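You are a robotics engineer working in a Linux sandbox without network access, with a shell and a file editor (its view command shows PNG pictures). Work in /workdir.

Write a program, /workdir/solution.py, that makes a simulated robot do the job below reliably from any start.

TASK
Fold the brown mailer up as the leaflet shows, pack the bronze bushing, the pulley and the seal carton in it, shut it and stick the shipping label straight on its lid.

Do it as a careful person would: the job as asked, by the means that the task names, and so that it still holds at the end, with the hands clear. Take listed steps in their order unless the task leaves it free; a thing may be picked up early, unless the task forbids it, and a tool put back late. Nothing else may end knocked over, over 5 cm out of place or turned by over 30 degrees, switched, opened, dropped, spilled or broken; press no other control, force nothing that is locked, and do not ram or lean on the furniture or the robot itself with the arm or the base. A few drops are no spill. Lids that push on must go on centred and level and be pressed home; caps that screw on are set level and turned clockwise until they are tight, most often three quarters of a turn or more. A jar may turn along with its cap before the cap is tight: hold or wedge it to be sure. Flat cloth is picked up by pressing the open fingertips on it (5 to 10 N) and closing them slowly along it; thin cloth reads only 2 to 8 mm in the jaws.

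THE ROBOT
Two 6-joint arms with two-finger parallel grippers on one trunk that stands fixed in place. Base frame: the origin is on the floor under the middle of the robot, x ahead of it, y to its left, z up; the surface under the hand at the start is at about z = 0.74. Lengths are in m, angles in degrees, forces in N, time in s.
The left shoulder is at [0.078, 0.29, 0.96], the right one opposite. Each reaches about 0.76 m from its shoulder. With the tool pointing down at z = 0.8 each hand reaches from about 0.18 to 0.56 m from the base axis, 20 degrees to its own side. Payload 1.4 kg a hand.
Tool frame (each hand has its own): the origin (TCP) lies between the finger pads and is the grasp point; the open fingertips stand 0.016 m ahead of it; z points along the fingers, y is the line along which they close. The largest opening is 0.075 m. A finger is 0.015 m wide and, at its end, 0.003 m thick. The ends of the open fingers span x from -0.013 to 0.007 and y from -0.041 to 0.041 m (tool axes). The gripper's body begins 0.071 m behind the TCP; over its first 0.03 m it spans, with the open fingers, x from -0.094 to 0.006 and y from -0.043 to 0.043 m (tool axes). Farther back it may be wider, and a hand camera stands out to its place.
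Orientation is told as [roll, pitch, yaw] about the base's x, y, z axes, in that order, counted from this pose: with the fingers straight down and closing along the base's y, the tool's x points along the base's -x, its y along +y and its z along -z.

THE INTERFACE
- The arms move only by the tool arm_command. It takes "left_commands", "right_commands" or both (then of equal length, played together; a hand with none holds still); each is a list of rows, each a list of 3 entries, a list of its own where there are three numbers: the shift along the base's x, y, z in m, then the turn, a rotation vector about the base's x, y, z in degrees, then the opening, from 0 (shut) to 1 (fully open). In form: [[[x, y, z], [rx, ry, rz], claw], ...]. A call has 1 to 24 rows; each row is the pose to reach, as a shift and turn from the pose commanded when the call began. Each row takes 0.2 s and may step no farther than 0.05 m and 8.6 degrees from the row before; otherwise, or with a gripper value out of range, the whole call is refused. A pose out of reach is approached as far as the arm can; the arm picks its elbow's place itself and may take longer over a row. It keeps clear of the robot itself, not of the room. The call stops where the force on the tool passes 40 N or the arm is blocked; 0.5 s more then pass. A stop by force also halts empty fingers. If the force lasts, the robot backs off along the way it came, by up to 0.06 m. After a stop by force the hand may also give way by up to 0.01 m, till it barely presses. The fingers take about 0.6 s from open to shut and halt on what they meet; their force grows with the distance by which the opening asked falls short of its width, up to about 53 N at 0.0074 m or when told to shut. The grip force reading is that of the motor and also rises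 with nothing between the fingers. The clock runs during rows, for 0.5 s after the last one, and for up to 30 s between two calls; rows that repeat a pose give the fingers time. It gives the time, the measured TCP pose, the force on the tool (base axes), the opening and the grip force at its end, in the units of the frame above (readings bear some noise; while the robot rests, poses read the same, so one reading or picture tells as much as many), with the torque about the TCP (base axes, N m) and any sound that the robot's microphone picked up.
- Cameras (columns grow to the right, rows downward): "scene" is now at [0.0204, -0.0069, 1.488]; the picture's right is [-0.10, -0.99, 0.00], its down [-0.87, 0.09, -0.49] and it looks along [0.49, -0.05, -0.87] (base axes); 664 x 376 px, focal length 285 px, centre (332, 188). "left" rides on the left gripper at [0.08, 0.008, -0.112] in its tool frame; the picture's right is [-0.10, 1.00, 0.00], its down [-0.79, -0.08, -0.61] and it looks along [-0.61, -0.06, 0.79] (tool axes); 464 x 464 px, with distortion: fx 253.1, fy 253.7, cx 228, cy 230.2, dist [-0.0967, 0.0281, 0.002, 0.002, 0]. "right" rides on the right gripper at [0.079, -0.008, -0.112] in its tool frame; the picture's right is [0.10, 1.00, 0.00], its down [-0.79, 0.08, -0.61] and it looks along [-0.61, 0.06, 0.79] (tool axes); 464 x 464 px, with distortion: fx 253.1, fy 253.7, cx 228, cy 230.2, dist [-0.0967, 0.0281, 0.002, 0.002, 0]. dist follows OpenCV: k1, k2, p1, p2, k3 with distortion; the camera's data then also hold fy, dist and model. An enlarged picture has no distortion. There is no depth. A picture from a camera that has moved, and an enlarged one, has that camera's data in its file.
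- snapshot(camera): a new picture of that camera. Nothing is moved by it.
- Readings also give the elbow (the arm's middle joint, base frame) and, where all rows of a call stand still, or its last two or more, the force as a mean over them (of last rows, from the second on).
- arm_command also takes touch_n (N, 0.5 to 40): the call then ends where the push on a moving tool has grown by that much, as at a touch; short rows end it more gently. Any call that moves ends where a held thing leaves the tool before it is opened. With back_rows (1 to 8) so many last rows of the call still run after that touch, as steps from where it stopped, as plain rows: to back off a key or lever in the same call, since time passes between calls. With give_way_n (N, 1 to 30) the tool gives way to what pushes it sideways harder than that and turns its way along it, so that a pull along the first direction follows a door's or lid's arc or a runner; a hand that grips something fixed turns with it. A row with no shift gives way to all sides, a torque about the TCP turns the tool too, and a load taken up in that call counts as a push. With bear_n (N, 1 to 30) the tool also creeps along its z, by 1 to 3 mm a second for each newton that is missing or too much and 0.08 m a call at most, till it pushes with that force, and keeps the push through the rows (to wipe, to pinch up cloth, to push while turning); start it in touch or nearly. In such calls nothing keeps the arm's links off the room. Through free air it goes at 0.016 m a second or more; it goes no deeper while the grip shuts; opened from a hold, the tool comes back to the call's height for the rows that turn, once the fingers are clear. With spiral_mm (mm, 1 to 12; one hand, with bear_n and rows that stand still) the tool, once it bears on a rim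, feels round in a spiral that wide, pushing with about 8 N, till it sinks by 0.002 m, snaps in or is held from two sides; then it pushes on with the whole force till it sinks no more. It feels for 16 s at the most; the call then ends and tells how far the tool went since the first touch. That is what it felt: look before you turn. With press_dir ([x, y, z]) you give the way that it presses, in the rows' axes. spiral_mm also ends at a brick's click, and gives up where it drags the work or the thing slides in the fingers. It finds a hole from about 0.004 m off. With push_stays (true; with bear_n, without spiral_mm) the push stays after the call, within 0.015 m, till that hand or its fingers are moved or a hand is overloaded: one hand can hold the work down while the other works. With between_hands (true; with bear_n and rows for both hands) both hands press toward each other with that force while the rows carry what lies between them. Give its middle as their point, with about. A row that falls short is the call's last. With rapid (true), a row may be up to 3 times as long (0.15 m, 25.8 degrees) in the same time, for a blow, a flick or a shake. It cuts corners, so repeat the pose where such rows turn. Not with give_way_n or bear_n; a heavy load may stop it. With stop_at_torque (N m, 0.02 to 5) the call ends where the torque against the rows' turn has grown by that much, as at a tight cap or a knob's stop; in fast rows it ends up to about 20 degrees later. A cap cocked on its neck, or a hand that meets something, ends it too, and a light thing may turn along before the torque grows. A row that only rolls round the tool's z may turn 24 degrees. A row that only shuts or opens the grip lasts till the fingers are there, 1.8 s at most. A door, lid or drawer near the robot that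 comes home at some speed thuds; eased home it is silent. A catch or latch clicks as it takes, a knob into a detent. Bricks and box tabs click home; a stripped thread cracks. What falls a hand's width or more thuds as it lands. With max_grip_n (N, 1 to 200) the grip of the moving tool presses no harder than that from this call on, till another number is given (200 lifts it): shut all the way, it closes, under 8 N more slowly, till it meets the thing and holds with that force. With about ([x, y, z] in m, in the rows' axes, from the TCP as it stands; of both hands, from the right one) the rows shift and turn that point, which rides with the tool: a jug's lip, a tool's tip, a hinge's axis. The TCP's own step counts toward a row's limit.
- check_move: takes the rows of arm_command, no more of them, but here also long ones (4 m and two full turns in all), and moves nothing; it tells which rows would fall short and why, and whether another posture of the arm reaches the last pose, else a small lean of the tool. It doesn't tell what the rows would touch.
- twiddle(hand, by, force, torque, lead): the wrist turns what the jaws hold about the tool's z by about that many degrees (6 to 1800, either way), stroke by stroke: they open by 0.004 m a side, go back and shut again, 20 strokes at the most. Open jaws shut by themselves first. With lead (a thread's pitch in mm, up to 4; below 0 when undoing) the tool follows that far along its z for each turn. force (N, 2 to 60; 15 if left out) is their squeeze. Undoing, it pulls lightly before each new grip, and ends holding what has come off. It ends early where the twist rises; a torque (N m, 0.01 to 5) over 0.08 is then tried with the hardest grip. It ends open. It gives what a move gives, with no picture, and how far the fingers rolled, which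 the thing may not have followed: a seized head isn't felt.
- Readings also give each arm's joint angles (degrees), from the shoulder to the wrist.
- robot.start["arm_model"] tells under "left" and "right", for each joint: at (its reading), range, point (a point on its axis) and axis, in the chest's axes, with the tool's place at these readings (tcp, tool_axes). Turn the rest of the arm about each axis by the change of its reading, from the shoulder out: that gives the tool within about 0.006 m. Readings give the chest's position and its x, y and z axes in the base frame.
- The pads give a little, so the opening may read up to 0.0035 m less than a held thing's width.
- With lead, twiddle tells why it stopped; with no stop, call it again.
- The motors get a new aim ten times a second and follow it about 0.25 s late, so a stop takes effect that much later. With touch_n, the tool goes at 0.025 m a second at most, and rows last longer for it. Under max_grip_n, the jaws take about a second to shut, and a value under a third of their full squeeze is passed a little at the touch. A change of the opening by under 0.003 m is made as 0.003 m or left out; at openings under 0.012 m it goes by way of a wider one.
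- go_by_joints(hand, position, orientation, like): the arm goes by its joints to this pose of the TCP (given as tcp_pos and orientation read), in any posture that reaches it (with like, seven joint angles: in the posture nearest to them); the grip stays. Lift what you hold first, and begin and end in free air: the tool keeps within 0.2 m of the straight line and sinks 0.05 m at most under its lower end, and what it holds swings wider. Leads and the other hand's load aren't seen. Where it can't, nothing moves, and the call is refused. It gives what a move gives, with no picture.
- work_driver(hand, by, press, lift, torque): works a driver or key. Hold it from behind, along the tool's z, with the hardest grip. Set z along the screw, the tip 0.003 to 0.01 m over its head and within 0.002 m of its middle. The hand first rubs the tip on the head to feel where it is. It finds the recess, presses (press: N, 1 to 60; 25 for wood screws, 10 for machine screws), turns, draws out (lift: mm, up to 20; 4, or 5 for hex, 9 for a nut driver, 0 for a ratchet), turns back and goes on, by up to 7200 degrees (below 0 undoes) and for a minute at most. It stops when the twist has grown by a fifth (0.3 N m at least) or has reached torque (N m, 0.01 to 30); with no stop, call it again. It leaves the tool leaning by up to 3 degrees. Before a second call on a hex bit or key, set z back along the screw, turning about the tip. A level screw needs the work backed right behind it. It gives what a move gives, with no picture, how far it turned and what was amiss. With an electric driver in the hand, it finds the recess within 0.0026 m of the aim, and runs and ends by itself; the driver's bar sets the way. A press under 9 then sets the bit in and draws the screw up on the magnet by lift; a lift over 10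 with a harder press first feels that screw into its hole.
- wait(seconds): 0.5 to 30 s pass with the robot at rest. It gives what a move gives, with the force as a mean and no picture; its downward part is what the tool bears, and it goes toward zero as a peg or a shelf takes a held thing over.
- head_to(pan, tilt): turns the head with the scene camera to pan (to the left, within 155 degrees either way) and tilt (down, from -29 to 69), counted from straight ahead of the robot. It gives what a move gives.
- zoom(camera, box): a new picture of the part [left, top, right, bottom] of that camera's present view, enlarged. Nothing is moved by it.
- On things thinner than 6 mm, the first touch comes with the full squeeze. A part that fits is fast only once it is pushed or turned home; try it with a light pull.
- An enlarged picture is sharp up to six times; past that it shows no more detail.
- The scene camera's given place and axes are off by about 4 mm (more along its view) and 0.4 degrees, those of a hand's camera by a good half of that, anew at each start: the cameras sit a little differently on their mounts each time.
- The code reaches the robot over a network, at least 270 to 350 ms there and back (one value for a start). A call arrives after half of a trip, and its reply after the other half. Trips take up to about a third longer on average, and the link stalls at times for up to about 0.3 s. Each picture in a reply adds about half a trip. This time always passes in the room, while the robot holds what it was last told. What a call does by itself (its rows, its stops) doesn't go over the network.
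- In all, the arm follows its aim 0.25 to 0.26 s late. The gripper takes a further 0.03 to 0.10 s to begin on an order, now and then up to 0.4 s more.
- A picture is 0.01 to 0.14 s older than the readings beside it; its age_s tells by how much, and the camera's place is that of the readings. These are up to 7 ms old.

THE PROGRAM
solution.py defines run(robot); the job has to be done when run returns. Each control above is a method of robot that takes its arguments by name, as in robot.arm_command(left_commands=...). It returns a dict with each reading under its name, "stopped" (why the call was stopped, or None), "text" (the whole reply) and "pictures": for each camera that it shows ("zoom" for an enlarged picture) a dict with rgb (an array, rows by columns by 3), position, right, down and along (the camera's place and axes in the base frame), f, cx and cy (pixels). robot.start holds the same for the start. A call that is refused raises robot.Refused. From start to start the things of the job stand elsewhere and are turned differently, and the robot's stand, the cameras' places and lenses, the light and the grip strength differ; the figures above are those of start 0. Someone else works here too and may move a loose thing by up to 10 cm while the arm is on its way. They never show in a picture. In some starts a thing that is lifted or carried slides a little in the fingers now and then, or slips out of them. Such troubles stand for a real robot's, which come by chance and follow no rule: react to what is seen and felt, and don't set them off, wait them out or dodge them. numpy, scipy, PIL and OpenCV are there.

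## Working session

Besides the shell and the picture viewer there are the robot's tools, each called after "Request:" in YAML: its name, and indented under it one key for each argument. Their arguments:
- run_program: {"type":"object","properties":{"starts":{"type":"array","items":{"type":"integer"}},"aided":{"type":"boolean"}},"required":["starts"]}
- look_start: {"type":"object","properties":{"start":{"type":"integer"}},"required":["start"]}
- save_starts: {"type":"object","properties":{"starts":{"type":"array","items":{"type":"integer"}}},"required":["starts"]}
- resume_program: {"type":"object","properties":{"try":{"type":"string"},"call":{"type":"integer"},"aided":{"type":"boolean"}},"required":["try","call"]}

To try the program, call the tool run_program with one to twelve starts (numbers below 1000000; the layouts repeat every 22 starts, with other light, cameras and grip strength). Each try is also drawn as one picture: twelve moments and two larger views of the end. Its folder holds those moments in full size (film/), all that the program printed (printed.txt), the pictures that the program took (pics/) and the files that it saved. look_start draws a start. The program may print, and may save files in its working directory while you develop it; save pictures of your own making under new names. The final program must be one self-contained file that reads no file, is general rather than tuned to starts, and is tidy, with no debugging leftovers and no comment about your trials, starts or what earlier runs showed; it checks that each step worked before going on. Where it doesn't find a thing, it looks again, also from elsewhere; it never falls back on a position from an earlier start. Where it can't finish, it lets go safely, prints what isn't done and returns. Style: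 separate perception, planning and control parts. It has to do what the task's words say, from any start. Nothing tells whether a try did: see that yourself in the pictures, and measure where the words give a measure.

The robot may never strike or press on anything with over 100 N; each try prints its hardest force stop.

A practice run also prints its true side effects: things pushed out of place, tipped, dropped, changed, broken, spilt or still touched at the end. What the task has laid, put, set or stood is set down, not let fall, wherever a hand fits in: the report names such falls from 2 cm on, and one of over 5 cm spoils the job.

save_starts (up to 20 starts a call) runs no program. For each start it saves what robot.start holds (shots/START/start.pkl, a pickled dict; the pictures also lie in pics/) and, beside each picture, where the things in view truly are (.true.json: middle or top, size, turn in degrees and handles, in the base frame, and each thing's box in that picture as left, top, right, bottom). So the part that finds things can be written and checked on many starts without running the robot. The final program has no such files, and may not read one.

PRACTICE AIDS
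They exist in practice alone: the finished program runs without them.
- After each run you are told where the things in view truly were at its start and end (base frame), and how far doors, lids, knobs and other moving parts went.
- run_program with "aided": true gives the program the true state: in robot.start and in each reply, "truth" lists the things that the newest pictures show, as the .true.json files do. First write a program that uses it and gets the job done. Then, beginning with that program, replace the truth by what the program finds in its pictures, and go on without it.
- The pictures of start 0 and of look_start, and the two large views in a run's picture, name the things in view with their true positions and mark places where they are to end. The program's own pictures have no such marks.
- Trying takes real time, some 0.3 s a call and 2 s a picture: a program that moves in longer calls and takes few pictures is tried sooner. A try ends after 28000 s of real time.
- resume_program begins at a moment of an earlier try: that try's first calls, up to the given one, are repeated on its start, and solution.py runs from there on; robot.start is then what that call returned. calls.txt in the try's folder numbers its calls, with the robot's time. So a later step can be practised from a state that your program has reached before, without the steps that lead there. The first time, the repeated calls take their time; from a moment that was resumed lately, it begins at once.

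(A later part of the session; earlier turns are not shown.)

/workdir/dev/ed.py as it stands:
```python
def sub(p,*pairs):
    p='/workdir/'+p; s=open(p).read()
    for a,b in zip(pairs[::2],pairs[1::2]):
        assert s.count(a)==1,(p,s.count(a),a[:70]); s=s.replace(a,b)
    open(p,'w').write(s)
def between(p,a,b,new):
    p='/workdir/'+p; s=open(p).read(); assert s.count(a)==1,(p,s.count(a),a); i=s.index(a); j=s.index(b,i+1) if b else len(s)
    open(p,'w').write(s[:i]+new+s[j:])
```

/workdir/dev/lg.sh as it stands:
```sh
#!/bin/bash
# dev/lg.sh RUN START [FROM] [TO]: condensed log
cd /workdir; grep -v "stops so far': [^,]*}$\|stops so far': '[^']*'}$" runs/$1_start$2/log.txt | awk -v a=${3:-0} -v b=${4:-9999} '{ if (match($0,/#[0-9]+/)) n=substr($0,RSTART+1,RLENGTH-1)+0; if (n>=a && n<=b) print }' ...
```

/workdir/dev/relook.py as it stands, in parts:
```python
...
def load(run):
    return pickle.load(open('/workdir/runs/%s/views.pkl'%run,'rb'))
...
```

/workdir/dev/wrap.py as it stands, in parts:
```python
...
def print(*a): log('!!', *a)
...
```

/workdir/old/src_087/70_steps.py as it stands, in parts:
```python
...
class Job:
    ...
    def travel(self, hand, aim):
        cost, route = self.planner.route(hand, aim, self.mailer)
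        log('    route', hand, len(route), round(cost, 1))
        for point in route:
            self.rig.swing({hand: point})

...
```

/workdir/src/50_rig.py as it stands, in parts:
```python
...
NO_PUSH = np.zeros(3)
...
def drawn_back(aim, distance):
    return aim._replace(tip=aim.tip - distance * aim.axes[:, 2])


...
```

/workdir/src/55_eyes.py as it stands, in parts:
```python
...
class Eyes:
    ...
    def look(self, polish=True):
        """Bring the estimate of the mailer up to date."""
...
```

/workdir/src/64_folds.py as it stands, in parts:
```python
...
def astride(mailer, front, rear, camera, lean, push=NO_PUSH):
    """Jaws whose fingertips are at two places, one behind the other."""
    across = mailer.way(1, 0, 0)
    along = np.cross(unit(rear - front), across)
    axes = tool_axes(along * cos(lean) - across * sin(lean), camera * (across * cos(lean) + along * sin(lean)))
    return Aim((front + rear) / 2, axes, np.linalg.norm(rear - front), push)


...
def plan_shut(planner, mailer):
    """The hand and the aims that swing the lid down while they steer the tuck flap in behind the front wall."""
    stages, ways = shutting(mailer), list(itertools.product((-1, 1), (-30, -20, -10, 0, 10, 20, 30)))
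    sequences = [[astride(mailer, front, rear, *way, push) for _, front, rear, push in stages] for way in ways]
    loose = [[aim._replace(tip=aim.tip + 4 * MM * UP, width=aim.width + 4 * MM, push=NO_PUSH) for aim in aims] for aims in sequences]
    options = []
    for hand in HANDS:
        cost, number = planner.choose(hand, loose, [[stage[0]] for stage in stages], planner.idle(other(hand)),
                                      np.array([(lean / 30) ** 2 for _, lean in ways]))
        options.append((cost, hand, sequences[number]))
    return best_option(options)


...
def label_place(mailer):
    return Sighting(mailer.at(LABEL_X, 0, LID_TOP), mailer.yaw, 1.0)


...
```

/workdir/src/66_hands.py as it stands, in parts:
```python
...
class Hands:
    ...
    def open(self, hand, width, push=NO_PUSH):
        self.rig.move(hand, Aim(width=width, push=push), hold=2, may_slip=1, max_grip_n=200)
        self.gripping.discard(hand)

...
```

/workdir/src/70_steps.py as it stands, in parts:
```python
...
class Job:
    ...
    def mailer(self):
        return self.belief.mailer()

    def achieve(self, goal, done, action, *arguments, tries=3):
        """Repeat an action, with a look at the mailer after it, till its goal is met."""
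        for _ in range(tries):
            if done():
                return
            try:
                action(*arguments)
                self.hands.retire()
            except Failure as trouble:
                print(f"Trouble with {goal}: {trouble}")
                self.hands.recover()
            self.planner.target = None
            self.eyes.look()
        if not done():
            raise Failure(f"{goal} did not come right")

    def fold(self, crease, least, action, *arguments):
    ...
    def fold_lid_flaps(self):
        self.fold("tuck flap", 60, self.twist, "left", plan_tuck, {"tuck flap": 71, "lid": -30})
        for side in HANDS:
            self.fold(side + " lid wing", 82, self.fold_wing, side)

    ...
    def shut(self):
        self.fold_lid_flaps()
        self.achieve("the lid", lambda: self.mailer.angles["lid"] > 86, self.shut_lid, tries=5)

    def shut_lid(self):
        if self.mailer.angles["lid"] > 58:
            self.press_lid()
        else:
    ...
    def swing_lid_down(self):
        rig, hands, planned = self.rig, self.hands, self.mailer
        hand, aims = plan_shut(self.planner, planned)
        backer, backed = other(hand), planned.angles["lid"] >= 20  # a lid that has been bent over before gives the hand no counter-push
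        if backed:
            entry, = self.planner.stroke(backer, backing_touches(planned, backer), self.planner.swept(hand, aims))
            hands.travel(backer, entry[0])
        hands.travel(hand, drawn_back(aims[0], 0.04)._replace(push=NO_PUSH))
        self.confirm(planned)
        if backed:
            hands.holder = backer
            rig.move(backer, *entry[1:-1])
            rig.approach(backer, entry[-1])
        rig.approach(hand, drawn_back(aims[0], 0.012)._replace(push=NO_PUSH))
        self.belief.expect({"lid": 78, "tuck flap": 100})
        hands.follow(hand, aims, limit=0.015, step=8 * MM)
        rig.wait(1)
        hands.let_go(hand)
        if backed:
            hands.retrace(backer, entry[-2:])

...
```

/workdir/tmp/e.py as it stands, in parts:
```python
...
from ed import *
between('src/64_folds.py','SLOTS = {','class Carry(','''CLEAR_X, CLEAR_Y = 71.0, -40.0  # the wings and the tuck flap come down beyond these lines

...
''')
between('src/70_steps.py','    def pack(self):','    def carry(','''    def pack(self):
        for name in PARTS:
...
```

```bash
cd /workdir && cat src/66_hands.py; cat src/62_strokes.py
```

```text
# ======================================================================================
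# Control: what the hands do
# ======================================================================================


class Hands:
    def __init__(self, rig, planner):
        self.rig, self.planner, self.arms = rig, planner, rig.arms
        self.gripping = set()
        self.holder = None

    def travel(self, hand, aim, hold=0):
        self.rig.swing({hand: self.planner.route(hand, aim, hand in self.gripping)}, hold)

    def retire(self):
        """Take both hands out of the picture, the one that held the work last."""
        for hand in sorted(HANDS, key=lambda hand: hand == self.holder):
            if np.linalg.norm(self.arms[hand].aim().tip - rest_aim(hand).tip) > 0.03:
                self.travel(hand, rest_aim(hand))
            if self.arms[hand].adrift:
                self.rig.resync(hand)
        self.holder = None

    def enter(self, hand, aims):
        """Travel to the first aim and go on through the others to the last, which is next to the card."""
        self.travel(hand, aims[0])
        if len(aims) > 2:
            self.rig.move(hand, *aims[1:-1])
        self.rig.approach(hand, aims[-1])

    def follow(self, hand, aims, stride=1, limit=0.02, step=10 * MM, blocked=np.inf):
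        """Go through aims, taking out after every few what the soft arm has lagged. Returns the last correction."""
        offset = NO_PUSH
        for start in range(0, len(aims), stride):
            part = aims[start:start + stride]
            self.rig.move(hand, *[aim._replace(tip=aim.tip + offset) for aim in part], step=step, hold=1, may_slip=3)
            lag = part[-1].tip - self.arms[hand].pose()[0]
            if np.linalg.norm(lag) > blocked:
                raise Failure(f"the {hand} hand is held up")
            offset = offset + 0.7 * lag
            offset = offset * min(1, limit / max(np.linalg.norm(offset), 1e-9))
        return offset

    def press_to(self, hand, aim, way):
        """Push on along a way till the fingertips have got as far as an aim."""
        beyond = 0.0
        for _ in range(4):
            lag = (aim.tip - self.arms[hand].pose()[0]) @ way
            if lag < 1.5 * MM or beyond > 0.02:
                return
            beyond += lag
            self.rig.move(hand, aim._replace(tip=aim.tip + beyond * way), step=4 * MM, hold=2)

    def retrace(self, hand, aims, away=None):
        """Go back through aims without pushing, then away, by default along the tool."""
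        aims = [aim._replace(push=NO_PUSH) for aim in aims[::-1]]
        self.rig.move(hand, *aims, step=12 * MM, hold=1)
        self.withdraw(hand, -0.06 * aims[-1].axes[:, 2] if away is None else away)

    def withdraw(self, hand, way, *first):
        """After some first aims, go as much of a way as the arm's reach allows."""
        aim = self.arms[hand].aim()
        shares = [share for share in (1, 0.8, 0.6, 0.4, 0.2) if self.arms[hand].joints_for(aim.tip + share * way, aim.axes) is not None]
        self.rig.move(hand, *first, Aim(aim.tip + max(shares, default=0) * way))

    def hover(self, hand, aim):
        self.travel(hand, clear_of(aim))

    def hold_down(self, hand, aim, force):
        self.holder = hand
        self.rig.move(hand, raised(aim, 7 * MM), hold=1)
        self.rig.move(hand, aim, Aim(push=-force * UP), step=4 * MM, hold=1)

    def relax(self, hand):
        """Stop pushing, and stay where the fingertips have got to."""
        self.rig.move(hand, Aim(self.arms[hand].pose()[0]), hold=2, may_slip=3)

    def ease(self, hand):
        """Take the sideways strain out of a hand that presses on something, so that it drags nothing as it leaves."""
        arm = self.arms[hand]
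        aim = arm.aim()
        tip, axes = arm.pose()
        return [Aim(tip, axes, None, aim.push), Aim(tip, axes, None, aim.push), Aim(), Aim(tip + 8 * MM * UP)]

    def let_go(self, hand):
        aim = self.arms[hand].aim()
        self.withdraw(hand, clear_of(aim).tip - aim.tip, *self.ease(hand))

    def grip(self, hand, force, width=0.0, push=NO_PUSH):
        """Shut the fingers with a force. Returns their opening."""
        self.gripping.add(hand)
        self.rig.move(hand, Aim(width=width, push=push), hold=8, max_grip_n=force)
        return self.arms[hand].width

    def open(self, hand, width, push=NO_PUSH):
        self.rig.move(hand, Aim(width=width, push=push), hold=2, may_slip=1, max_grip_n=200)
        self.gripping.discard(hand)

    def release(self, hand, width=0.04):
        """Stop pushing, open the fingers and draw them back."""
        self.relax(hand)
        self.open(hand, width)
        self.withdraw(hand, -0.06 * self.arms[hand].aim().axes[:, 2])

    def back_out(self, hand):
        """Get a hand clear of the work from wherever it has come to be."""
        aim = Aim(*self.arms[hand].pose())
        if aim.tip[2] < TABLE_Z + 0.2:
            for goal in (raised(drawn_back(aim, 0.06), 0.015), raised(aim, 0.05)):
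                with contextlib.suppress(Failure):
                    self.rig.move(hand, aim, goal, hold=1)
                    return

    def recover(self):
        """Let go and bring both arms to rest after a move has gone wrong."""
        order = sorted(HANDS, key=lambda hand: hand == self.holder)
        for hand in order:
            if hand in self.gripping:
                with contextlib.suppress(Failure):
                    self.open(hand, min(self.arms[hand].width + 0.015, JAW_SPAN))
            self.back_out(hand)
        for hand in order:
            for _ in range(3):
                try:
                    self.travel(hand, rest_aim(hand), hold=2)
                    self.rig.resync(hand)
                    break
                except Failure:
                    self.back_out(hand)


# ======================================================================================
# Planning: attitudes and ways of the hands
# ======================================================================================


class Touch(NamedTuple):
    """A waypoint of a stroke of the shut fingertips, which leaves the tool's attitude to the planner."""
    place: np.ndarray
    mailers: list  # the shapes that the mailer may have by then
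    toward: np.ndarray = NO_PUSH  # the way in which the fingertips face the card
    force: float = 0.0
    back: float = 0.0  # how far the tool is drawn back along its length
    attitudes: np.ndarray = None  # the only tool axes allowed


def sample_attitudes(count=110, steepest=72):
    """Tool axes spread evenly over all leans and rolls."""
    leans = np.degrees(np.arccos(np.linspace(1, cos(steepest), count)))
    return np.array([
        leaning((cos(137.5 * n), sin(137.5 * n)), lean, (cos(roll), sin(roll)))
        for n, lean in enumerate(leans) for roll in range(0, 360, 18)
    ])


ATTITUDES = sample_attitudes()
NEARBY_TURNS = Rotation.from_rotvec(np.random.default_rng(0).normal(0, 5 * DEG, (200, 3))).as_matrix()


def tips_for(touch, axes):
    """The fingertips' middle when their leading corner is at a touch's place."""
    lead = np.tanh(3 * touch.toward @ axes)
    corner = np.stack([1.5 + 5.5 * lead[..., 0], 3 * lead[..., 1], np.full(lead.shape[:-1], touch.back / MM)], -1) * MM
    return touch.place - (axes @ corner[..., None])[..., 0]


def shortfall(room, scale):
    """A cost that grows with the room that is missing, at the worst place and at all of them."""
    missing = (np.minimum(room, 0) / scale) ** 2
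    return 0.7 * missing.max(-1) + 0.3 * missing.sum(-1)


def padded(balls):
    """Balls of an arm, grown by their share of the gap that the two arms keep."""
    return np.concatenate([balls[..., :3], balls[..., 3:] + np.minimum(1.4 * balls[..., 3:], 0.02)], -1)


def strain(chain, joints, push):
    """The cost of a push: the soft joints have to be commanded far beyond their posture."""
    bend = chain.push_torques(joints, push) / SERVO_STIFFNESS
    commanded = chain.balls(joints + bend, 0.0)[:-12]
    return ((np.linalg.norm(bend) / (15 * DEG)) ** 2 + shortfall(room_to_body(commanded), 2.5 * MM)
            + (max(4 - chain.margin(joints + bend), 0) / 1.5) ** 2)


def clear_of(aim):
    """Where a hand waits before it takes an aim, and after it."""
    return raised(drawn_back(aim, 0.05), 0.02)._replace(push=NO_PUSH)


def require_room(hand, cost, limit=150):
    if cost > limit:
        raise Failure(f"the {hand} hand has no room for its work")


class Planner:
    """Finds attitudes and ways that keep an arm within its reach and off everything that it is not to touch."""

    def __init__(self, arms, belief):
        self.arms, self.belief = arms, belief
        self.target = None  # the thing that a hand is to come close to

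    def obstacles(self):
        """Balls that fill what stands on the table."""
        balls = [np.zeros(4)]
        for name, sighting in self.belief.things.items():
            if name == LABEL:
                rows = (0.025, 0.05, 0.085) if name == self.target else (-0.02, 0.01, 0.05, 0.085)
                balls += [np.r_[sighting.at((x, y, -0.023)), 0.022 if name == self.target else 0.03] for x in (-0.04, 0, 0.04) for y in rows]
            elif name != self.target and is_inside(self.belief.mailer(), sighting):
                balls += [np.r_[point, 0.0] for point in sighting.at(SHAPES[name] * [0.65, 0.65, 0] + 8 * MM * UP)]
            elif name != self.target:
                balls.append(np.r_[sighting.place, 0.025])
        return np.array(balls)

    def idle(self, hand):
        """The balls of an arm at rest."""
        return self.swept(hand, [rest_aim(hand)])

    def costs(self, hand, tips, axes, width, mailers, others=None, caution=1.0, leeway=0.0):
        """How bad poses are (under 1: good, over 20: unfit), and their joint readings.

        Caution multiplies the room that the hand keeps behind its fingertips; leeway is more room all round, for each pose.
        """
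        arm = self.arms[hand]
        others = self.arms[other(hand)].balls() if others is None else others
        joints = arm.postures(tips, axes)
        margins = arm.chain.margin(joints)
        costs, fit = np.full(len(tips), np.inf), margins > 3
        if not fit.any():
            return costs, joints
        shape = hand_balls(width)
        spare, leeway = caution * np.clip(0.12 * (-shape[:, 2] - 4 * MM), 0, 8 * MM), np.broadcast_to(leeway, len(tips))[:, None]
        costs[fit] = (np.maximum(14 - margins[fit], 0) / 4) ** 2 + 0.5 * (1 + axes[fit, 2, 2])
        balls, links = carried(shape, tips[fit], axes[fit]), arm.chain.link_balls(joints[fit])
        numbers = np.flatnonzero(fit)

        def add(cost):
            """Add to the costs, and drop the poses that have become hopeless."""
            nonlocal numbers, balls, links
            costs[numbers] += cost
            keep = costs[numbers] < 40 + 2 * costs[numbers].min()
            costs[numbers[~keep]] += 1000
            numbers, balls, links = numbers[keep], balls[keep], links[keep]

        def forward():
            return np.concatenate([balls, links[:, :5]], 1)

        def large():
            return np.concatenate([balls[:, shape[:, 3] > 5 * MM], links], 1)

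        add(shortfall(balls[..., 2] - balls[..., 3] - 2 * spare / caution - leeway[numbers] - TABLE_Z, 3 * MM) + shortfall(room_to_body(forward()), 4 * MM)
            + shortfall(self.belief.table.back - 0.01 - large()[..., 0] - large()[..., 3], 5 * MM)
            + shortfall(np.linalg.norm(links[:, 5:, :3] - balls[:, -1:, :3], axis=2) - 0.085, 5 * MM))
        rods = [ends @ np.swapaxes(axes[numbers], 1, 2) + tips[numbers, None] for ends in hand_rods(width)]
        add(np.max([shortfall(-m.pierced(*rods), 1.5 * MM) for m in mailers], 0))
        spares = np.r_[spare, [caution * 8 * MM] * 5] + leeway[numbers]
        add(np.max([shortfall(m.distance(forward()[..., :3]) - forward()[..., 3] - spares, 3 * MM) for m in mailers], 0))
        add(shortfall(gaps(padded(large()), padded(others[others[:, 3] > 5 * MM])), 5 * MM))
        add(shortfall(gaps(forward(), self.obstacles()) - np.maximum(leeway[numbers], 12 * MM), 3 * MM))
        return costs, joints

    def choose(self, hand, sequences, shapes, others=None, penalties=0.0):
        """The cost and the number of the best of some sequences of aims, at whose stages the mailer has given shapes."""
        worst = np.zeros(len(sequences))
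        for aims, mailers in zip(zip(*sequences), shapes):
            tips, axes, widths, _ = map(np.array, zip(*aims))
            costs, joints = self.costs(hand, tips, axes, widths.max(), mailers, others)
            costs += [strain(CHAINS[hand], q, aim.push) if aim.push.any() and cost < 100 else 0 for aim, q, cost in zip(aims, joints, costs)]
            worst = np.maximum(worst, costs)
        return (worst + penalties).min(), int((worst + penalties).argmin())

    def stroke(self, hand, phases, others=None):
        """The aims of the best way through the touches, phase by phase."""
        total, postures, history = np.zeros(1), None, []
        for touch in sum(phases, []):
            axes = ATTITUDES if touch.attitudes is None else touch.attitudes
            tips = tips_for(touch, axes)
            costs, joints = self.costs(hand, tips, axes, 0.0, touch.mailers, others)
            best = np.argsort(costs)[:min(500, (costs < 1000).sum())]
            if len(best) == 0:
                raise Failure(f"the {hand} hand finds no way to {np.round(touch.place, 3)}")
            steps = np.zeros((1, len(best))) if postures is None else cdist(postures, joints[best]) / DEG
            steps = (steps / 22) ** 2 + (np.maximum(steps - 28, 0) / 4) ** 2
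            ways = total[:, None] + steps
            total, postures = ways.min(0) + costs[best], joints[best]
            history.append((axes[best], ways.argmin(0), costs[best], tips[best], touch))
        aims, worst, index = [], 0.0, total.argmin()
        for axes, before, costs, tips, touch in history[::-1]:
            aims.append(Aim(tips[index], axes[index], 0.0, touch.force * touch.toward))
            worst, index = max(worst, costs[index]), before[index]
        require_room(hand, worst)
        return [[aims.pop() for _ in phase] for phase in phases]

    def swept(self, hand, aims):
        """The larger balls that an arm fills on its way through aims."""
        arm = self.arms[hand]
        balls = np.vstack([arm.balls(arm.postures(aim.tip, aim.axes), aim.width) for aim in aims])
        return balls[balls[:, 3] > 5 * MM]

    def hold(self, hand, places, force, mailers, others):
        """The best way to hold the card down at one of some places while the other arm works."""
        chain, options = CHAINS[hand], []

        def rate(place, axes, count):
            tips = tips_for(Touch(place, None, -UP), axes)
            costs, joints = self.costs(hand, tips, axes, 0.0, mailers, others, 1.8)
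            best = np.argsort(costs)[:min(count, (costs < 1000).sum())]
            costs = costs[best] + self.costs(hand, tips[best] - 0.05 * axes[best, :, 2] + 0.02 * UP, axes[best], 0.0, mailers[:1], None, 1.8)[0]
            for cost, index in zip(costs, best):
                options.append((cost + strain(chain, joints[index], -force * UP), place, Aim(tips[index], axes[index], 0.0)))
            options.sort(key=lambda option: option[0])

        for place in places:
            rate(place, ATTITUDES[ATTITUDES[:, 2, 2] < -cos(52)], 30)
        for _, place, aim in options[:4]:
            rate(place, NEARBY_TURNS @ aim.axes, 10)
        require_room(hand, options[0][0] if options else np.inf, 600)
        return options[0][2]

    def route(self, hand, aim, low=False):
        """Aims between which the arm can swing joint by joint from where it is to another aim; with a load, low ones."""
        arm, mailers = self.arms[hand], [self.belief.mailer(), self.belief.mailer(self.belief.seen)]
        here, width = arm.aim(), max(aim.width or 0.0, arm.width)
        start, goal = arm.row.wanted, arm.joints_for(aim.tip, aim.axes)
        if goal is None:
            raise Failure(f"the {hand} hand cannot reach {np.round(aim.tip, 3)}")

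        def rate(joints):
            tips, axes = arm.poses(joints)
            apart = np.minimum(np.linalg.norm(tips - here.tip, axis=1), np.linalg.norm(tips - aim.tip, axis=1))
            costs = self.costs(hand, tips, axes, width, mailers, leeway=np.clip(0.25 * apart, 0.002, 0.03))[0]
            return np.clip(costs - 1.5, 0, 500) + low * np.maximum(tips[:, 2] - max(here.tip[2], aim.tip[2]) - 0.04, 0) / 0.1

        def edge_cost(first, second):
            return rate(np.linspace(first, second, 3 + int(np.abs(second - first).max() / (4 * DEG)))[1:-1]).sum()

        if edge_cost(start, goal) < 0.3:
            return [aim]
        handy = [ready_aim(hand)] + [shifted(end, far) for end in (here, aim) for shifted in (raised, drawn_back) for far in (0.04, 0.08, 0.14)]
        handy = np.array([arm.postures(point.tip, point.axes) for point in handy])
        random = np.random.default_rng(0)
        scattered = start + random.uniform(size=(200, 1)) * (goal - start) + random.normal(size=(200, 6)) * [18, 20, 22, 22, 22, 12] * DEG
        handy, scattered = (joints[arm.chain.margin(joints) > 6] for joints in (handy, scattered))
        postures = np.vstack([start, goal, handy, scattered[rate(scattered) <= 0.3 * low][:40]])
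        tips, axes = arm.poses(postures)
        return [Aim(tips[number], axes[number], aim.width) for number in cheapest_path(postures, edge_cost)[1:-1]] + [aim]


def cheapest_path(postures, edge_cost, patience=150):
    """The numbers of the postures on the best way from the first to the second; edges are rated as they come up."""
    weights = 0.3 + cdist(postures, postures, "chebyshev") / (40 * DEG)
    rated = np.zeros(weights.shape, bool)
    while True:
        before = dijkstra(np.where(rated | (rated.sum() < 2 * patience), weights, np.inf), indices=0, return_predecessors=True)[1]
        path = [1]
        while path[0] != 0:
            path.insert(0, before[path[0]])
        unrated = [(a, b) for a, b in zip(path, path[1:]) if not rated[a, b]]
        if not unrated:
            return path
        for a, b in unrated:
            weights[a, b] = weights[b, a] = weights[a, b] + edge_cost(postures[a], postures[b])
            rated[a, b] = rated[b, a] = True
```

```bash
cd /workdir && python3 - <<'E'
import sys; sys.path.insert(0,'dev')
from ed import *
sub('src/64_folds.py', '''    sequences = [[astride(mailer, front, rear, *way, push) for _, front, rear, push in stages] for way in ways]
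''','''    sequences = [[astride(mailer, front, rear, *way, push) for _, front, rear, push in stages] for way in ways]
    sequences = [[drawn_back(aims[0], 0.04)._replace(push=NO_PUSH), *aims] for aims in sequences]
''', '''loose, [[stage[0]] for stage in stages], planner''', '''loose, [[stage[0]] for stage in stages[:1] + stages], planner''')
sub('src/70_steps.py', '''        hand, aims = plan_shut(self.planner, planned)
''','''        hand, (coming, *aims) = plan_shut(self.planner, planned)
''', '''        hands.travel(hand, drawn_back(aims[0], 0.04)._replace(push=NO_PUSH))
''','''        hands.travel(hand, coming)
''')
E
cat dev/mk.py; sed -n '/^def plan_drag/,/^def /p;/^def drag_path/,/^def /p;/^DRAG_PANELS/,/^$/p' src/60_plans.py; python3 -c "
import pickle
for r in ['107_start8','107_start12','107_start3','107_start19','107_start6','107_start10','107_start16']:
    m=pickle.load(open('runs/%s/marks.pkl'%r,'rb')); print(r,list(m))"
```

```text
"python3 dev/mk.py LAST_STEP [RUN MARK] : builds a logging solution.py;  python3 dev/mk.py final : the plain program"
import sys,glob,pickle
def plain(): return ''.join(open(f).read() for f in sorted(glob.glob('/workdir/src/*.py')))
def source(last): return plain()+open('/workdir/dev/wrap.py').read()+'LAST=%s\n'%last
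def blob(run,mark):
    d=(glob.glob('/workdir/runs/%s'%run)+glob.glob('/workdir/runs/%s_*'%run))[0]; return d,pickle.load(open(d+'/marks.pkl','rb'))[mark]
if __name__=='__main__':
    s=plain() if sys.argv[1]=='final' else source(sys.argv[1])
    if len(sys.argv)>2:
        d,b=blob(*sys.argv[2:4]); s+='\nRESUME='+repr(b)+'\n'; print(d.split('/')[-1],'call',sys.argv[3])
    if len(sys.argv)>4: s+=open(sys.argv[4]).read()
    compile(s,'solution.py','exec'); open('/workdir/solution.py','w').write(s)
DRAG_PANELS = [name for name in NAMES if name != "bottom" and not name.endswith("top")]

def drag_path(aim, start, end):
    """The aims with which a fingertip, pressed on the card, goes along as the blank moves from one stand to another."""
    swing, first, last = wrap(end.yaw - start.yaw), start.at(TURNING_POINT), end.at(TURNING_POINT)
    shares = np.linspace(0, 1, max(3, int(abs(swing) / 10) + 2))
    tips = np.array([first + share * (last - first) + turn(UP, share * swing) @ (aim.tip - first) for share in shares])
    drags = np.gradient(tips, axis=0)
    drags = 0.55 * drags / np.maximum(np.linalg.norm(drags, axis=1), 2 * MM)[:, None]
    return [Aim(tip, turn(UP, share * swing) @ aim.axes, 0.0, DRAG_FORCE * (drag - UP)) for share, tip, drag in zip(shares, tips, drags)]


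def plan_drag(planner, mailer, goal):
def plan_drag(planner, mailer, goal):
    """Where and how the two fingertips are set on the flat blank to drag it to a stand.

    They hold little better than the table does, so they go far apart and on small panels, whose corners travel as they do.
    """
    start, options = Stand.of(mailer), {hand: [] for hand in HANDS}
    swing = wrap(goal.yaw - start.yaw)
    for name, hand in itertools.product(DRAG_PANELS, HANDS):
        outline = np.c_[PANELS[name].outline, np.full(len(PANELS[name].outline), CARD)]
        points = np.vstack([(outline.min(0) + outline.max(0)) / 2, outline])
        before, after = start.at(points), goal.at(points)
        if min(before[0, 0], after[0, 0]) < planner.belief.table.front + 0.015:
            continue
        to_base, ways = CHAINS[hand].base - (before[0] + after[0]) / 2, list(itertools.product((0, 12, 27, 42), (0, 90, 180, 270)))
        aims = [Aim(before[0], turn(UP, -swing / 2) @ leaning(to_base, lean, turn(UP, roll) @ to_base), 0.0) for lean, roll in ways]
        paths = [[raised(path[step], 3 * MM) for step in (0, len(path) // 2, -1)] for path in (drag_path(aim, start, goal) for aim in aims)]
        cost, number = planner.choose(hand, paths, [[mailer]] * 3, planner.idle(other(hand)), np.array([(lean / 30) ** 2 for lean, _ in ways]))
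        if cost < 30:
            travel = np.linalg.norm(after - before, axis=1)
            options[hand].append((cost, travel[0], travel[1:].mean(), aims[number], [planner.swept(hand, [aim]) for aim in paths[number]]))
    best = (np.inf, None)
    for left, right in itertools.product(*options.values()):
        cost = left[0] + right[0] + 60 * (left[2] + right[2]) / (left[1] + right[1]) - 60 + 1 / max(np.linalg.norm(left[3].tip - right[3].tip), MM)
        if cost < best[0] and all(gap_between(padded(a), padded(b)) > 0.01 for a, b in zip(left[4], right[4])):
            best = cost, dict(zip(HANDS, (left[3], right[3])))
    require_room("right", best[0])
    return best[1]
107_start8 ['0', '51', '72', '94', '116', '129', '142', '155', '187', '218', '230', '275', '317', '357', '381', '405', '425', '446', '466', '518', '566', '606', '660', '713', '734', '758', '786', '824']
107_start12 ['0', '50', '70', '92', '117', '131', '145', '159', '173']
107_start3 ['0', '49', '70', '92', '114', '129', '144', '159', '174']
107_start19 ['0', '48', '69', '89', '101', '113', '125', '147']
107_start6 ['0', '49', '71', '91', '112', '148', '166', '181', '198', '209', '251', '281', '294', '336', '382', '406', '430', '450', '468', '521', '577', '596', '603']
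107_start10 ['0', '51', '71', '95', '108', '119', '132', '164', '195', '209', '251', '295', '336', '360', '382', '404', '423', '463', '493', '540', '583', '638', '693', '719', '744', '774', '812']
107_start16 ['0', '49', '71', '93', '117', '140', '153', '169', '201', '231', '243', '283', '326', '350', '376', '394', '413', '433', '483', '534', '576', '630', '682', '707', '733', '752', '780', '818']
```

```bash
cd /workdir && export OMP_NUM_THREADS=1 OPENBLAS_NUM_THREADS=1; (for a in "107_start12 117 1" "107_start3 114 1" "107_start19 89 1"; do echo "--- $a"; timeout 250 python3 dev/dry.py $a 2>&1 | cut -c1-170 | tail -12; done > tmp/a.txt) & (for a in "107_start6 596 5" "107_start8 786 7" "107_start16 780 7"; do echo "--- $a"; timeout 250 python3 dev/dry.py $a 2>&1 | cut -c1-170 | tail -14; done; echo "--- retry";  timeout 250 python3 dev/dry.py 107_start10 774 7 "B.trust_angles=None; i=NAMES.index if 0 else None; B.expect({'lid':45,'tuck flap':85})" 2>&1 | cut -c1-170 | tail -12) > tmp/b.txt; wait; cat tmp/a.txt tmp/b.txt
```

```text
--- 107_start12 117 1
#117 == laying out the blank (0 s)
#117 > dragging the blank
ok 149 6 s
--- 107_start3 114 1
#114 == laying out the blank (0 s)
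#114 > dragging the blank
ok 122 2 s
--- 107_start19 89 1
#89 == laying out the blank (0 s)
#89 > dragging the blank
ok 121 5 s
--- 107_start6 596 5
#596 == folding the tuck flap and the wings (0 s)
#596 > the tuck flap
#615 > the left lid wing
  #615 > the left lid wing
    cost left 8 best_option<best_option
    plan left z [0.87, -0.08, -0.49] x [-0.5, -0.1, -0.9] cost 8.5
    cost left 8 best_option<best_option
    plan left z [0.87, -0.08, -0.49] x [-0.5, -0.1, -0.9] cost 8.5
#655 > the right lid wing
  #655 > the right lid wing
    plan right z [-0.94, -0.12, -0.32] x [0.3, -0.3, -0.9] cost 6.2
    plan right z [-0.94, -0.12, -0.32] x [0.3, -0.3, -0.9] cost 6.2
ok 695 10 s
--- 107_start8 786 7
#786 == shutting the lid (0 s)
#786 > the lid
  plan left z [0.5, 0.15, -0.85] x [-0.9, 0.1, -0.5] cost 2.0
#809 > the lid
ok 817 1 s
--- 107_start16 780 7
#780 == shutting the lid (0 s)
#780 > the lid
  plan left z [0.34, 0.16, -0.93] x [-0.9, 0.1, -0.3] cost 2.3
#803 > the lid
ok 811 2 s
--- retry
#774 == shutting the lid (0 s)
#774 > the lid
  plan left z [0.17, -0.1, -0.98] x [-1.0, -0.0, -0.2] cost 0.2
#797 > the lid
ok 805 2 s
```

```bash
cd /workdir; python3 dev/mk.py 8 107_start8 786; ls runs | tail -9
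```

```text
107_start8 call 786
106_start8
107_start10
107_start12
107_start16
107_start19
107_start3
107_start5
107_start6
107_start8
```

Request:
resume_program:
  try: "107_start8"
  call: 786
  aided: true

```text
start 8: the program ran to its end; ended at 2019 s after 91 calls; force stops 0; side effects: none; picture: runs/108_start8/film.png
truly, at the start (base frame, m): brown mailer middle [0.4, 0.042, 0.741], turned -87.0 degrees; bronze bushing middle [0.482, 0.263, 0.749], turned 91.0 degrees; brown mailer inside top [0.404, 0.042, 0.743], turned -87.0 degrees; pulley middle [0.33, 0.369, 0.748], turned -67.0 degrees; seal carton middle [0.436, 0.342, 0.748], turned 1.0 degrees; shipping label middle [0.414, -0.281, 0.815], turned -88.0 degrees; brown mailer left inner wall middle [0.388, 0.235, 0.741], turned to -0.0 degrees (shut 90.0, open 0.0); brown mailer left wall top middle [0.39, 0.201, 0.741], turned to -0.0 degrees (shut 90.0, open 0.0); brown mailer left front ear middle [0.312, 0.149, 0.741], turned to -0.0 degrees (shut 90.0, open 0.0); brown mailer left outer wall middle [0.392, 0.166, 0.741], turned to -0.0 degrees (shut 90.0, open 0.0); brown mailer right front ear middle [0.325, -0.076, 0.741], turned to -0.0 degrees (shut 90.0, open 0.0); brown mailer front wall middle [0.317, 0.037, 0.741], turned to 0.0 degrees (shut 90.0, open 0.0); brown mailer right outer wall middle [0.407, -0.083, 0.741], turned to -0.0 degrees (shut 90.0, open 0.0); brown mailer left back ear middle [0.475, 0.159, 0.741], turned to 0.0 degrees (shut 90.0, open 0.0); brown mailer right wall top middle [0.409, -0.118, 0.741], turned to -0.0 degrees (shut 90.0, open 0.0); brown mailer right inner wall middle [0.411, -0.152, 0.741], turned to -0.0 degrees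 (shut 90.0, open 0.0)
truly, at the end (base frame, m): brown mailer middle [0.401, 0.03, 0.741], turned -93.0 degrees; bronze bushing middle [0.42, 0.079, 0.752], turned 109.0 degrees; brown mailer inside top [0.405, 0.03, 0.743], turned -93.0 degrees; pulley middle [0.4, -0.015, 0.751], turned 39.0 degrees; seal carton middle [0.406, 0.04, 0.751], turned -7.0 degrees; shipping label middle [0.406, 0.006, 0.804], turned -93.0 degrees; label feeder middle [0.461, -0.279, 0.777], turned -88.0 degrees; brown mailer left wall top middle [0.405, 0.12, 0.805], turned to 81.8 degrees (shut 90.0, open 0.0); brown mailer left front ear middle [0.376, 0.121, 0.772], turned to 89.5 degrees (shut 90.0, open 0.0)
truly, parts that move: brown mailer left inner wall turns from 90 (shut) to 0 (open) degrees: -0 at the start, -0 to 110.7 on the way, 97.5 at the end; brown mailer left wall top turns from 90 (shut) to 0 (open) degrees: -0 at the start, -0.7 to 98.1 on the way, 81.8 at the end; brown mailer left front ear turns from 90 (shut) to 0 (open) degrees: -0 at the start, -75.3 to 172 on the way, 89.5 at the end; brown mailer left outer wall turns from 90 (shut) to 0 (open) degrees: -0 at the start, -4.4 to 90.6 on the way, 89.6 at the end; brown mailer right front ear turns from 90 (shut) to 0 (open) degrees: -0 at the start, -75.3 to 172 on the way, 89.5 at the end; brown mailer front wall turns from 90 (shut) to 0 (open) degrees: 0 at the start, 0 to 160.2 on the way, 89.3 at the end; brown mailer right outer wall turns from 90 (shut) to 0 (open) degrees: -0 at the start, -0.1 to 90.9 on the way, 89.6 at the end; brown mailer left back ear turns from 90 (shut) to 0 (open) degrees: 0 at the start, -60.6 to 172 on the way, 89.5 at the end
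```

```bash
cd /workdir; dev/lg.sh 108 8 | cut -c1-200 | tail -40; cat dev/tr.sh; dev/tr.sh 108 8 786 822 | cut -c1-220
```

```text
#786 == shutting the lid (0 s)
#786 > the lid
  plan left z [0.5, 0.15, -0.85] x [-0.9, 0.1, -0.5] cost 2.0
#814 look p1 2s (401,30,-93) d(3,-3,-0) bw=91 fw=89 lbe=90 lfe=90 lI=98 lW=94 lO=90 lT=82 l=92 rbe=90 rfe=90 rI=95 rW=94 rT=85 tf=88 
#814 == sticking the label on (86 s)
label at yaw -93 [0, 52, 1] take lean 45 cost 0.4
label at yaw -68 [0, 52, 1] take lean 45 cost 0.4
#814 > taking the label
  label at yaw -93 [0, 52, 1] take lean 45 cost 0.4
  #833 spot shipping label p4 (410,-282,-48) q-0.65 true (237,-485,936,160) tilt 94
#834 look p5 2s (401,30,-93) d(3,-3,-0) rO=90 
#876 look p9 5s (401,30,-93) d(2,-3,-0)  
FINISHED
calls 877 real 263 s
#!/bin/bash
# dev/tr.sh RUN START FROM TO: trace
cd /workdir; awk -F'#' -v a=$3 -v b=$4 '$2+0>=a && $2+0<=b' runs/$1_start$2/trace.txt | cut -c1-${W:-170}
#787 l [-22 105 207] lag[2 0 3] F[-1 -5 -1] w58 (406,29,-90) bw=89 lbe=90 lfe=90 lI=98 lW=97 lO=90 lT=82 l=-28 rW=97 rT=85 tf=71
#789 l [-15 107 197] lag[1 1 2] F[-2 0 1] w58  
#790 l [-8 110 183] lag[2 0 3] F[-0 -1 1] w58  
#791 l [-5 112 184] lag[-1 -1 3] F[-1 0 1] w58  rbe=89
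#792 l [-1 114 178] lag[1 -2 -2] F[-0 1 2] w58  tf=73
#793 l [-1 85 182] lag[2 -5 -2] F[2 6 2] w58  l=-14 tf=80
#794 l [-1 48 175] lag[2 -5 -2] F[1 5 3] w58  l=5 tf=85
#795 l [-1 17 156] lag[3 -2 2] F[0 4 2] w58  bw=91 fw=90 l=25 tf=88
#796 l [0 3 144] lag[2 -6 -3] F[-0 1 2] w58  l=32
#797 l [3 -16 121] lag[-1 -5 -3] F[-2 -3 2] w54  l=39 rI=95
#798 l [2 -28 117] lag[-2 -3 -1] F[-1 -2 2] w67 (397,28,-91) l=41 tf=79
#799 l [1 -32 111] lag[-2 6 1] F[2 3 1] w60 (394,30,-91) l=48 tf=84
#800 l [-0 -32 105] lag[-2 13 4] F[1 2 3] w55 (393,30,-91) l=52 tf=95
#801 l [-3 -20 101] lag[1 11 6] F[1 2 2] w50 (404,31,-91) tf=108
#802 l [-1 -8 101] lag[1 3 6] F[1 2 2] w43 (415,30,-91) lW=94 rW=94 tf=118
#803 l [-1 -5 101] lag[2 -7 -1] F[2 2 1] w40 (419,31,-91) tf=124
#804 l [-1 -13 92] lag[3 -11 -4] F[1 3 1] w40 (416,31,-91) l=58 tf=122
#805 l [-1 -18 86] lag[3 -14 -7] F[-0 2 4] w40 (415,31,-90) l=63 tf=119
#806 l [1 -44 74] lag[2 -2 2] F[-1 -1 2] w54 (403,30,-93) l=79 tf=99
#807 l [-0 -47 69] lag[3 3 5] F[-2 -1 3] w57 (401,30,-93) l=86 rfe=90 tf=94
#808 l [0 -47 63] lag[2 7 7] F[-2 -4 5] w57  l=92 tf=88
#809 l [0 -46 63] lag[2 10 2] F[-4 -8 12] w57  
#811 l [-21 -46 127] lag[-2 0 1] F[0 -1 -2] w57  
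#813 l [-472 -153 217] lag[-1 1 3] F[-0 -1 -1] w0  
#817 r [291 -22 129] lag[-2 0 1] F[0 3 0] w30  rO=90
#819 r [290 -20 100] lag[-2 -1 -0] F[1 0 2] w30  
#820 r [286 -6 85] lag[1 -1 0] F[0 -3 1] w30  
#821 r [284 4 75] lag[2 -1 0] F[1 -1 2] w30  
#822 r [286 2 73] lag[1 1 2] F[0 -2 0] w30  
```

View /workdir/runs/108_start8/film.png

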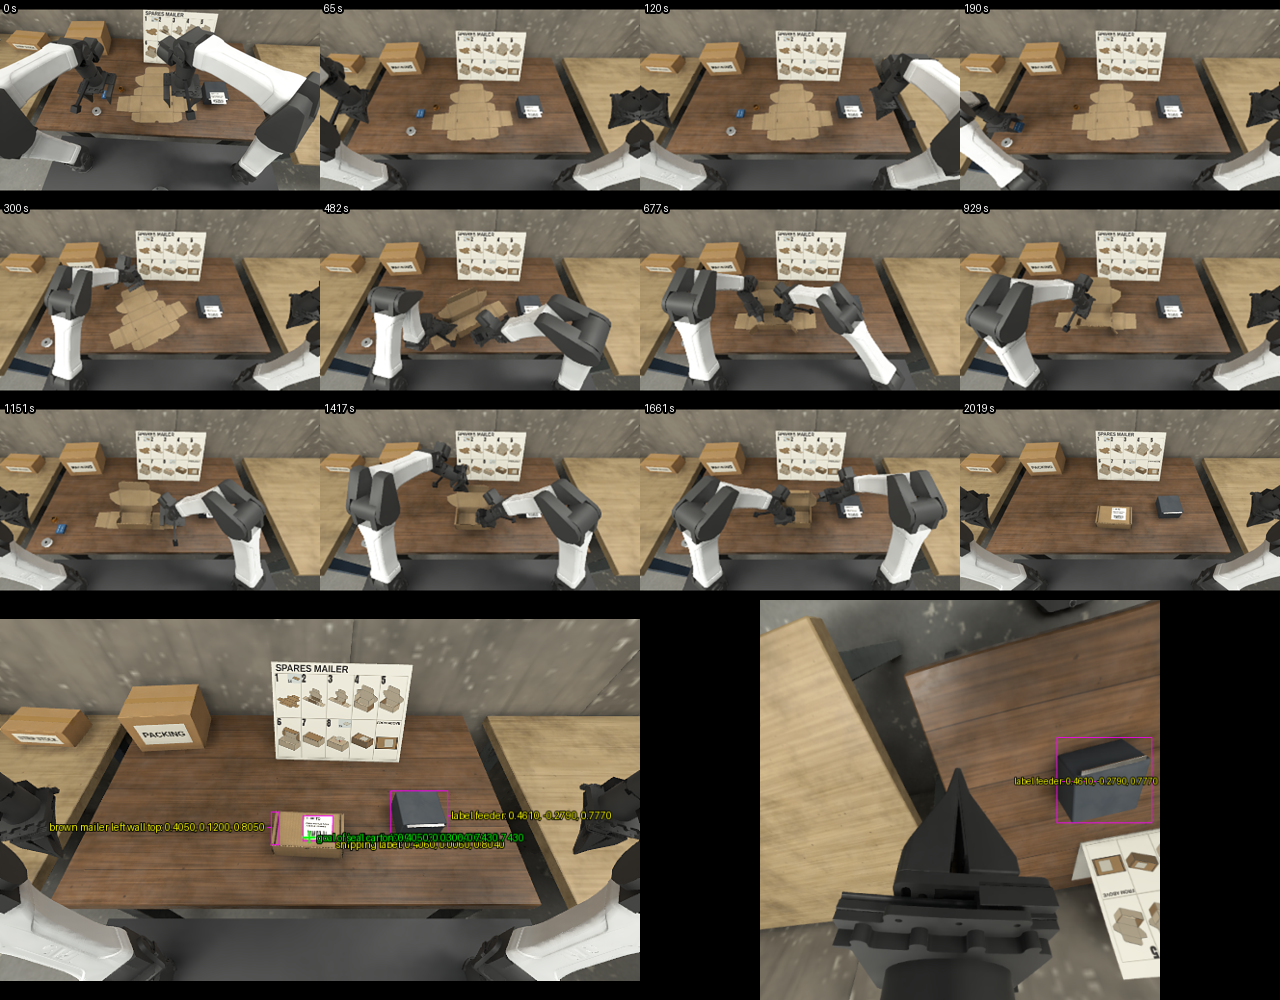

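```bash
cd /workdir; sed -n '/^def press_touches/,$p' src/64_folds.py; grep -n "LABEL_X" src/*.py
```

```text
def press_touches(mailer):
    """Entry and push that press the nearly shut lid home."""
    lid = min(mailer.angles["lid"], 80)
    first = touch_on(mailer, "lid", (0, 200), {"lid": lid - 8}, shapes=[{}])
    push = [touch_on(mailer, "lid", (0, 200), {"lid": angle, "tuck flap": 182 - angle}, force) for angle, force in ((lid, 1), (84, 4), (90, 10))]
    return [coming_to(first, 0.04)[::2], push]


# ======================================================================================
# Planning: the parts and the label
# ======================================================================================

CLEAR_X, CLEAR_Y = 71.0, -40.0  # the wings and the tuck flap come down beyond these lines


class Carry(NamedTuple):
    take: Aim
    put: Aim
    width: float


def above(aim, height):
    """An aim some way up, half along the tool's lean, with the fingers left as they are."""
    return Aim(aim.tip + height * aim.axes[:, 2] * [0.5, 0.5, 1] / aim.axes[2, 2], aim.axes)


def plan_take(planner, name, width, headings):
    """The cost of the left hand's best grip on a part, as upright as it can be, and that grip."""
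    place, grips, leans = planner.belief.things[name].place, [], np.array([0, 12, 20, 28, 36, 44, 50])
    for lean, heading in itertools.product(leans, headings):
        axes = leaning((cos(heading), sin(heading)), lean, (cos(heading), sin(heading)))
        grips.append(Aim(place + 8 * MM * axes[:, 2] * [1, 1, 0] + (2 + 7 * sin(lean)) * MM * UP, axes, width + 0.025))
    cost, number = planner.choose("left", [[raised(aim, 3 * MM), drawn_back(aim, 0.08)] for aim in grips],
                                  [[planner.belief.mailer()]] * 2, None, np.repeat(leans / 8, len(headings)) ** 2)
    return cost, grips[number]


def plan_put(planner, name, take, places, width):
    """The cost and the aim of setting a part down at one of some places: narrow way along the box, maybe tilted on its rim."""
    mailer = planner.belief.mailer()
    body = (planner.belief.things[name].at(SHAPES[name]) - take.tip) @ take.axes
    tilts = np.degrees(np.arccos(np.clip(ATTITUDES[:, 2] @ take.axes[2], -1, 1)))
    puts, penalties = [], []
    for place, number in itertools.product(places, np.flatnonzero(tilts < 28)):
        points = body @ ATTITUDES[number].T
        puts.append(Aim(place - np.r_[points[:, :2].mean(0), points[:, 2].min()], ATTITUDES[number], width))
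        penalties.append((tilts[number] / 10) ** 2 + (max(np.ptp(points @ mailer.axes[:, 0]) - 0.042, 0) / (2 * MM)) ** 2)
    sequences = [[above(put, height)._replace(width=width) for height in (0.002, 0.04, 0.08)] for put in puts]
    cost, number = planner.choose("left", sequences, [[mailer]] * 3, None, np.array(penalties))
    return cost, puts[number]


def plan_carry(planner, name, places, opening):
    """How a part is taken and set down at one of some places."""
    yaw, options = planner.belief.things[name].yaw, []
    ways = [(0.04, (yaw, yaw + 180)), (0.05, (yaw - 90, yaw + 90))] if name == CARTON else [(np.ptp(SHAPES[name][:, 0]), range(0, 360, 15))]
    for width, headings in ways:
        take_cost, take = plan_take(planner, name, width, headings)
        put_cost, put = plan_put(planner, name, take, places, width + opening)
        options.append((take_cost + put_cost, "left", Carry(take, put, width)))
    return best_option(options)[1]


def outline_in(mailer, name, sighting):
    """The upper outline of a part in the mailer's frame, in mm."""
    shape = SHAPES[name]
    return (sighting.at(shape[shape[:, 2] > 0.01]) - mailer.origin) @ mailer.axes / MM


def is_inside(mailer, sighting):
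    return (np.abs((sighting.place - mailer.origin) @ mailer.axes)[:2] < [0.08, 0.045]).all()


def way_from_flaps(mailer, name, sighting):
    """How far a part in the box has to go, in mm of the box's frame, to be out of the way of the lid's flaps."""
    (left, front, _), (right, _, _) = (end(outline_in(mailer, name, sighting), axis=0) for end in (np.min, np.max))
    return np.array([max(-CLEAR_X - left, 0) + min(CLEAR_X - right, 0), max(CLEAR_Y - front, 0), 0])


def slots_for(belief, name):
    """Places in the box for a part: the carton in the middle, the round ones half way between it and the wings."""
    mailer, x = belief.mailer(), -5.0
    if name != CARTON:
        sign = 1 if name == PULLEY else -1
        edge = (sign * outline_in(mailer, CARTON, belief.things[CARTON])[:, 0]).max()
        x = sign * min((edge + CLEAR_X) / 2, CLEAR_X - 5 - np.hypot(*SHAPES[name][-1, :2]) / MM)
    return [mailer.at(x, y, 2.8) for y in (0, 5, 10, 15)]


def sliding_touches(mailer, sighting, way):
    """Entry and stroke of a fingertip that presses on a part in the box and draws it some way."""
    top = sighting.place + 0.017 * UP
    shift = mailer.way(*(way + 8 * unit(way))) * MM
    return [coming_to(Touch(top + 0.008 * UP, [mailer], -UP)), [Touch(top + share * shift, [mailer], -UP, 3.0) for share in (0, 0, 1)]]


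LID_TOP = 66.0
LABEL_X = 20.0  # the label's middle lies so far to the right on the lid
LABEL_STRIP = 70 / 3  # the label bends in about so many mm
LABEL_CORNER = 27.0  # it is held so far off its middle line, on the side toward which the fingers widen


def label_grip(label, along, free, skew, lean, camera):
    """The grip on a label's near corner when a line across it lies flat and some length of it rises to the fingertips."""
    slope = turn(UP, label.yaw) @ turn((1, 0, 0), lean - 90)
    axes = tool_axes(slope @ [sin(skew), cos(skew), 0], camera * slope @ [cos(skew), -sin(skew), 0])
    return Aim(label.at((-camera * LABEL_CORNER * MM, along * MM, 0)) - free * MM * slope[:, 1], axes, 0.03)


def peeling(label, skew, lean, camera):
    """Aims that take the corner standing out of the feeder, shut on it, roll it up from the side and lift the label off."""
    take = label_grip(label, -22, 0, skew, lean, camera)
    shut = label_grip(label, LABEL_STRIP - 35, 10, skew, lean, camera)._replace(width=0.0)
    pivot, roll = label.at((-camera * 13 * MM, 0, 0)), turn(turn(UP, label.yaw)[:, 1], camera * 22)
    rolled = Aim(pivot + roll @ (shut.tip - pivot), roll @ shut.axes, 0.0)
    return [drawn_back(take, 0.035), take, shut, rolled, raised(rolled, 0.014), raised(rolled, 0.028), raised(shut, 0.07)]


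def label_place(mailer):
    return Sighting(mailer.at(LABEL_X, 0, LID_TOP), mailer.yaw, 1.0)


def laying(mailer, skew, lean, camera):
    """Aims that lay the label on the lid from its far edge on."""
    return [label_grip(label_place(mailer), 35 - n * LABEL_STRIP, 57 - n * LABEL_STRIP, skew, lean, camera)._replace(width=0.0) for n in range(3)]


def slipping_off(mailer, last):
    """Aims that draw the opened fingers off the laid label's near edge."""
    return [last._replace(tip=last.tip + mailer.way(*way), width=0.012) for way in ((0, -0.03, 0.016), (0.03, -0.03, 0.04))]


def dabs(planner, mailer):
    """Aims with which the left fingertips press the label on all over."""
    places = [mailer.at(LABEL_X + x, y, LID_TOP) for x, y in ((0, 0), (24, 22), (24, -2), (24, -25), (0, -25), (-24, -25), (-24, -2), (-24, 22))]
    axes = planner.hold("left", places[1:2], 5, [mailer], None).axes
    return [Aim(tips_for(Touch(place, None, -UP), axes), axes, 0.0) for place in places]


def plan_label(planner, mailer):
    """The cost of the best way with the label, the aims that peel it off its feeder, and the skew, lean and camera side for laying it."""
    label, options, leans = planner.belief.things[LABEL], [], np.array([45, 52, 60])
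    planner.target = LABEL
    for skew, camera in itertools.product((0, -8, 8, -16, 16, -24, 24), (1, -1)):
        takes = [peeling(label, skew, lean, camera) for lean in leans]
        take_cost, take = planner.choose("right", takes, [[mailer]] * len(takes[0]), None, (leans - 45) / 10)
        lays = [[raised(aim, 6 * MM) for aim in laying(mailer, skew, lean, camera)] for lean in leans]
        lays = [aims + slipping_off(mailer, aims[-1]) for aims in lays]
        lay_cost, lay = planner.choose("right", lays, [[mailer]] * 5, None, np.abs(leans - 52) / 10)
        options.append((min(take_cost + lay_cost + (skew / 12) ** 2, 1000), takes[take], (skew, leans[lay], camera)))
    planner.target = None
    return min(options, key=lambda option: option[0])


def swivelled(mailer, degrees):
    """The shut box after a push near the right end of its front wall."""
    pivot = mailer.at(-35, 0, 0)
    return mailer.moved((pivot + turn(UP, degrees) @ (mailer.origin - pivot))[:2], mailer.yaw + degrees)


def swivel_touches(mailer, degrees):
    """Entry and push that turn the shut box to the left."""

    def touch(angle, gap=0.0):
        shape = swivelled(mailer, angle)
        return Touch(shape.at(72, -BOTTOM_Y - 3 - gap, 35), [shape], shape.way(0, 1, 0))

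    return [coming_to(touch(0, 14)), [touch(angle) for angle in np.linspace(0, degrees, 4)]]
src/64_folds.py:481:LABEL_X = 20.0  # the label's middle lies so far to the right on the lid
src/64_folds.py:503:    return Sighting(mailer.at(LABEL_X, 0, LID_TOP), mailer.yaw, 1.0)
src/64_folds.py:518:    places = [mailer.at(LABEL_X + x, y, LID_TOP) for x, y in ((0, 0), (24, 22), (24, -2), (24, -25), (0, -25), (-24, -25), (-24, -2), (-24, 22))]
src/70_steps.py:574:        press = self.planner.hold("left", [mailer.at(LABEL_X + x, 22, LID_TOP) for x in (-20, -10, 0)], 6, [mailer],
```

```bash
cd /workdir && python3 - <<'E'
import sys; sys.path.insert(0,'dev')
from ed import *
sub('src/70_steps.py', '''        self.fold_lid_flaps()
        self.achieve("the lid", lambda: self.mailer.angles["lid"] > 86, self.shut_lid, tries=5)
''','''        self.fold_lid_flaps()
        self.achieve("the lid", self.is_shut, self.shut_lid, tries=5)

    def is_shut(self):
        return self.mailer.angles["lid"] > 86
''', '''        self.eyes.look()
        goal = label_place(self.mailer)
''','''        self.eyes.look()
        self.achieve("the lid", self.is_shut, self.shut_lid)
        goal = label_place(self.mailer)
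''')
E
python3 dev/mk.py 8
```

```text
(no output)
```

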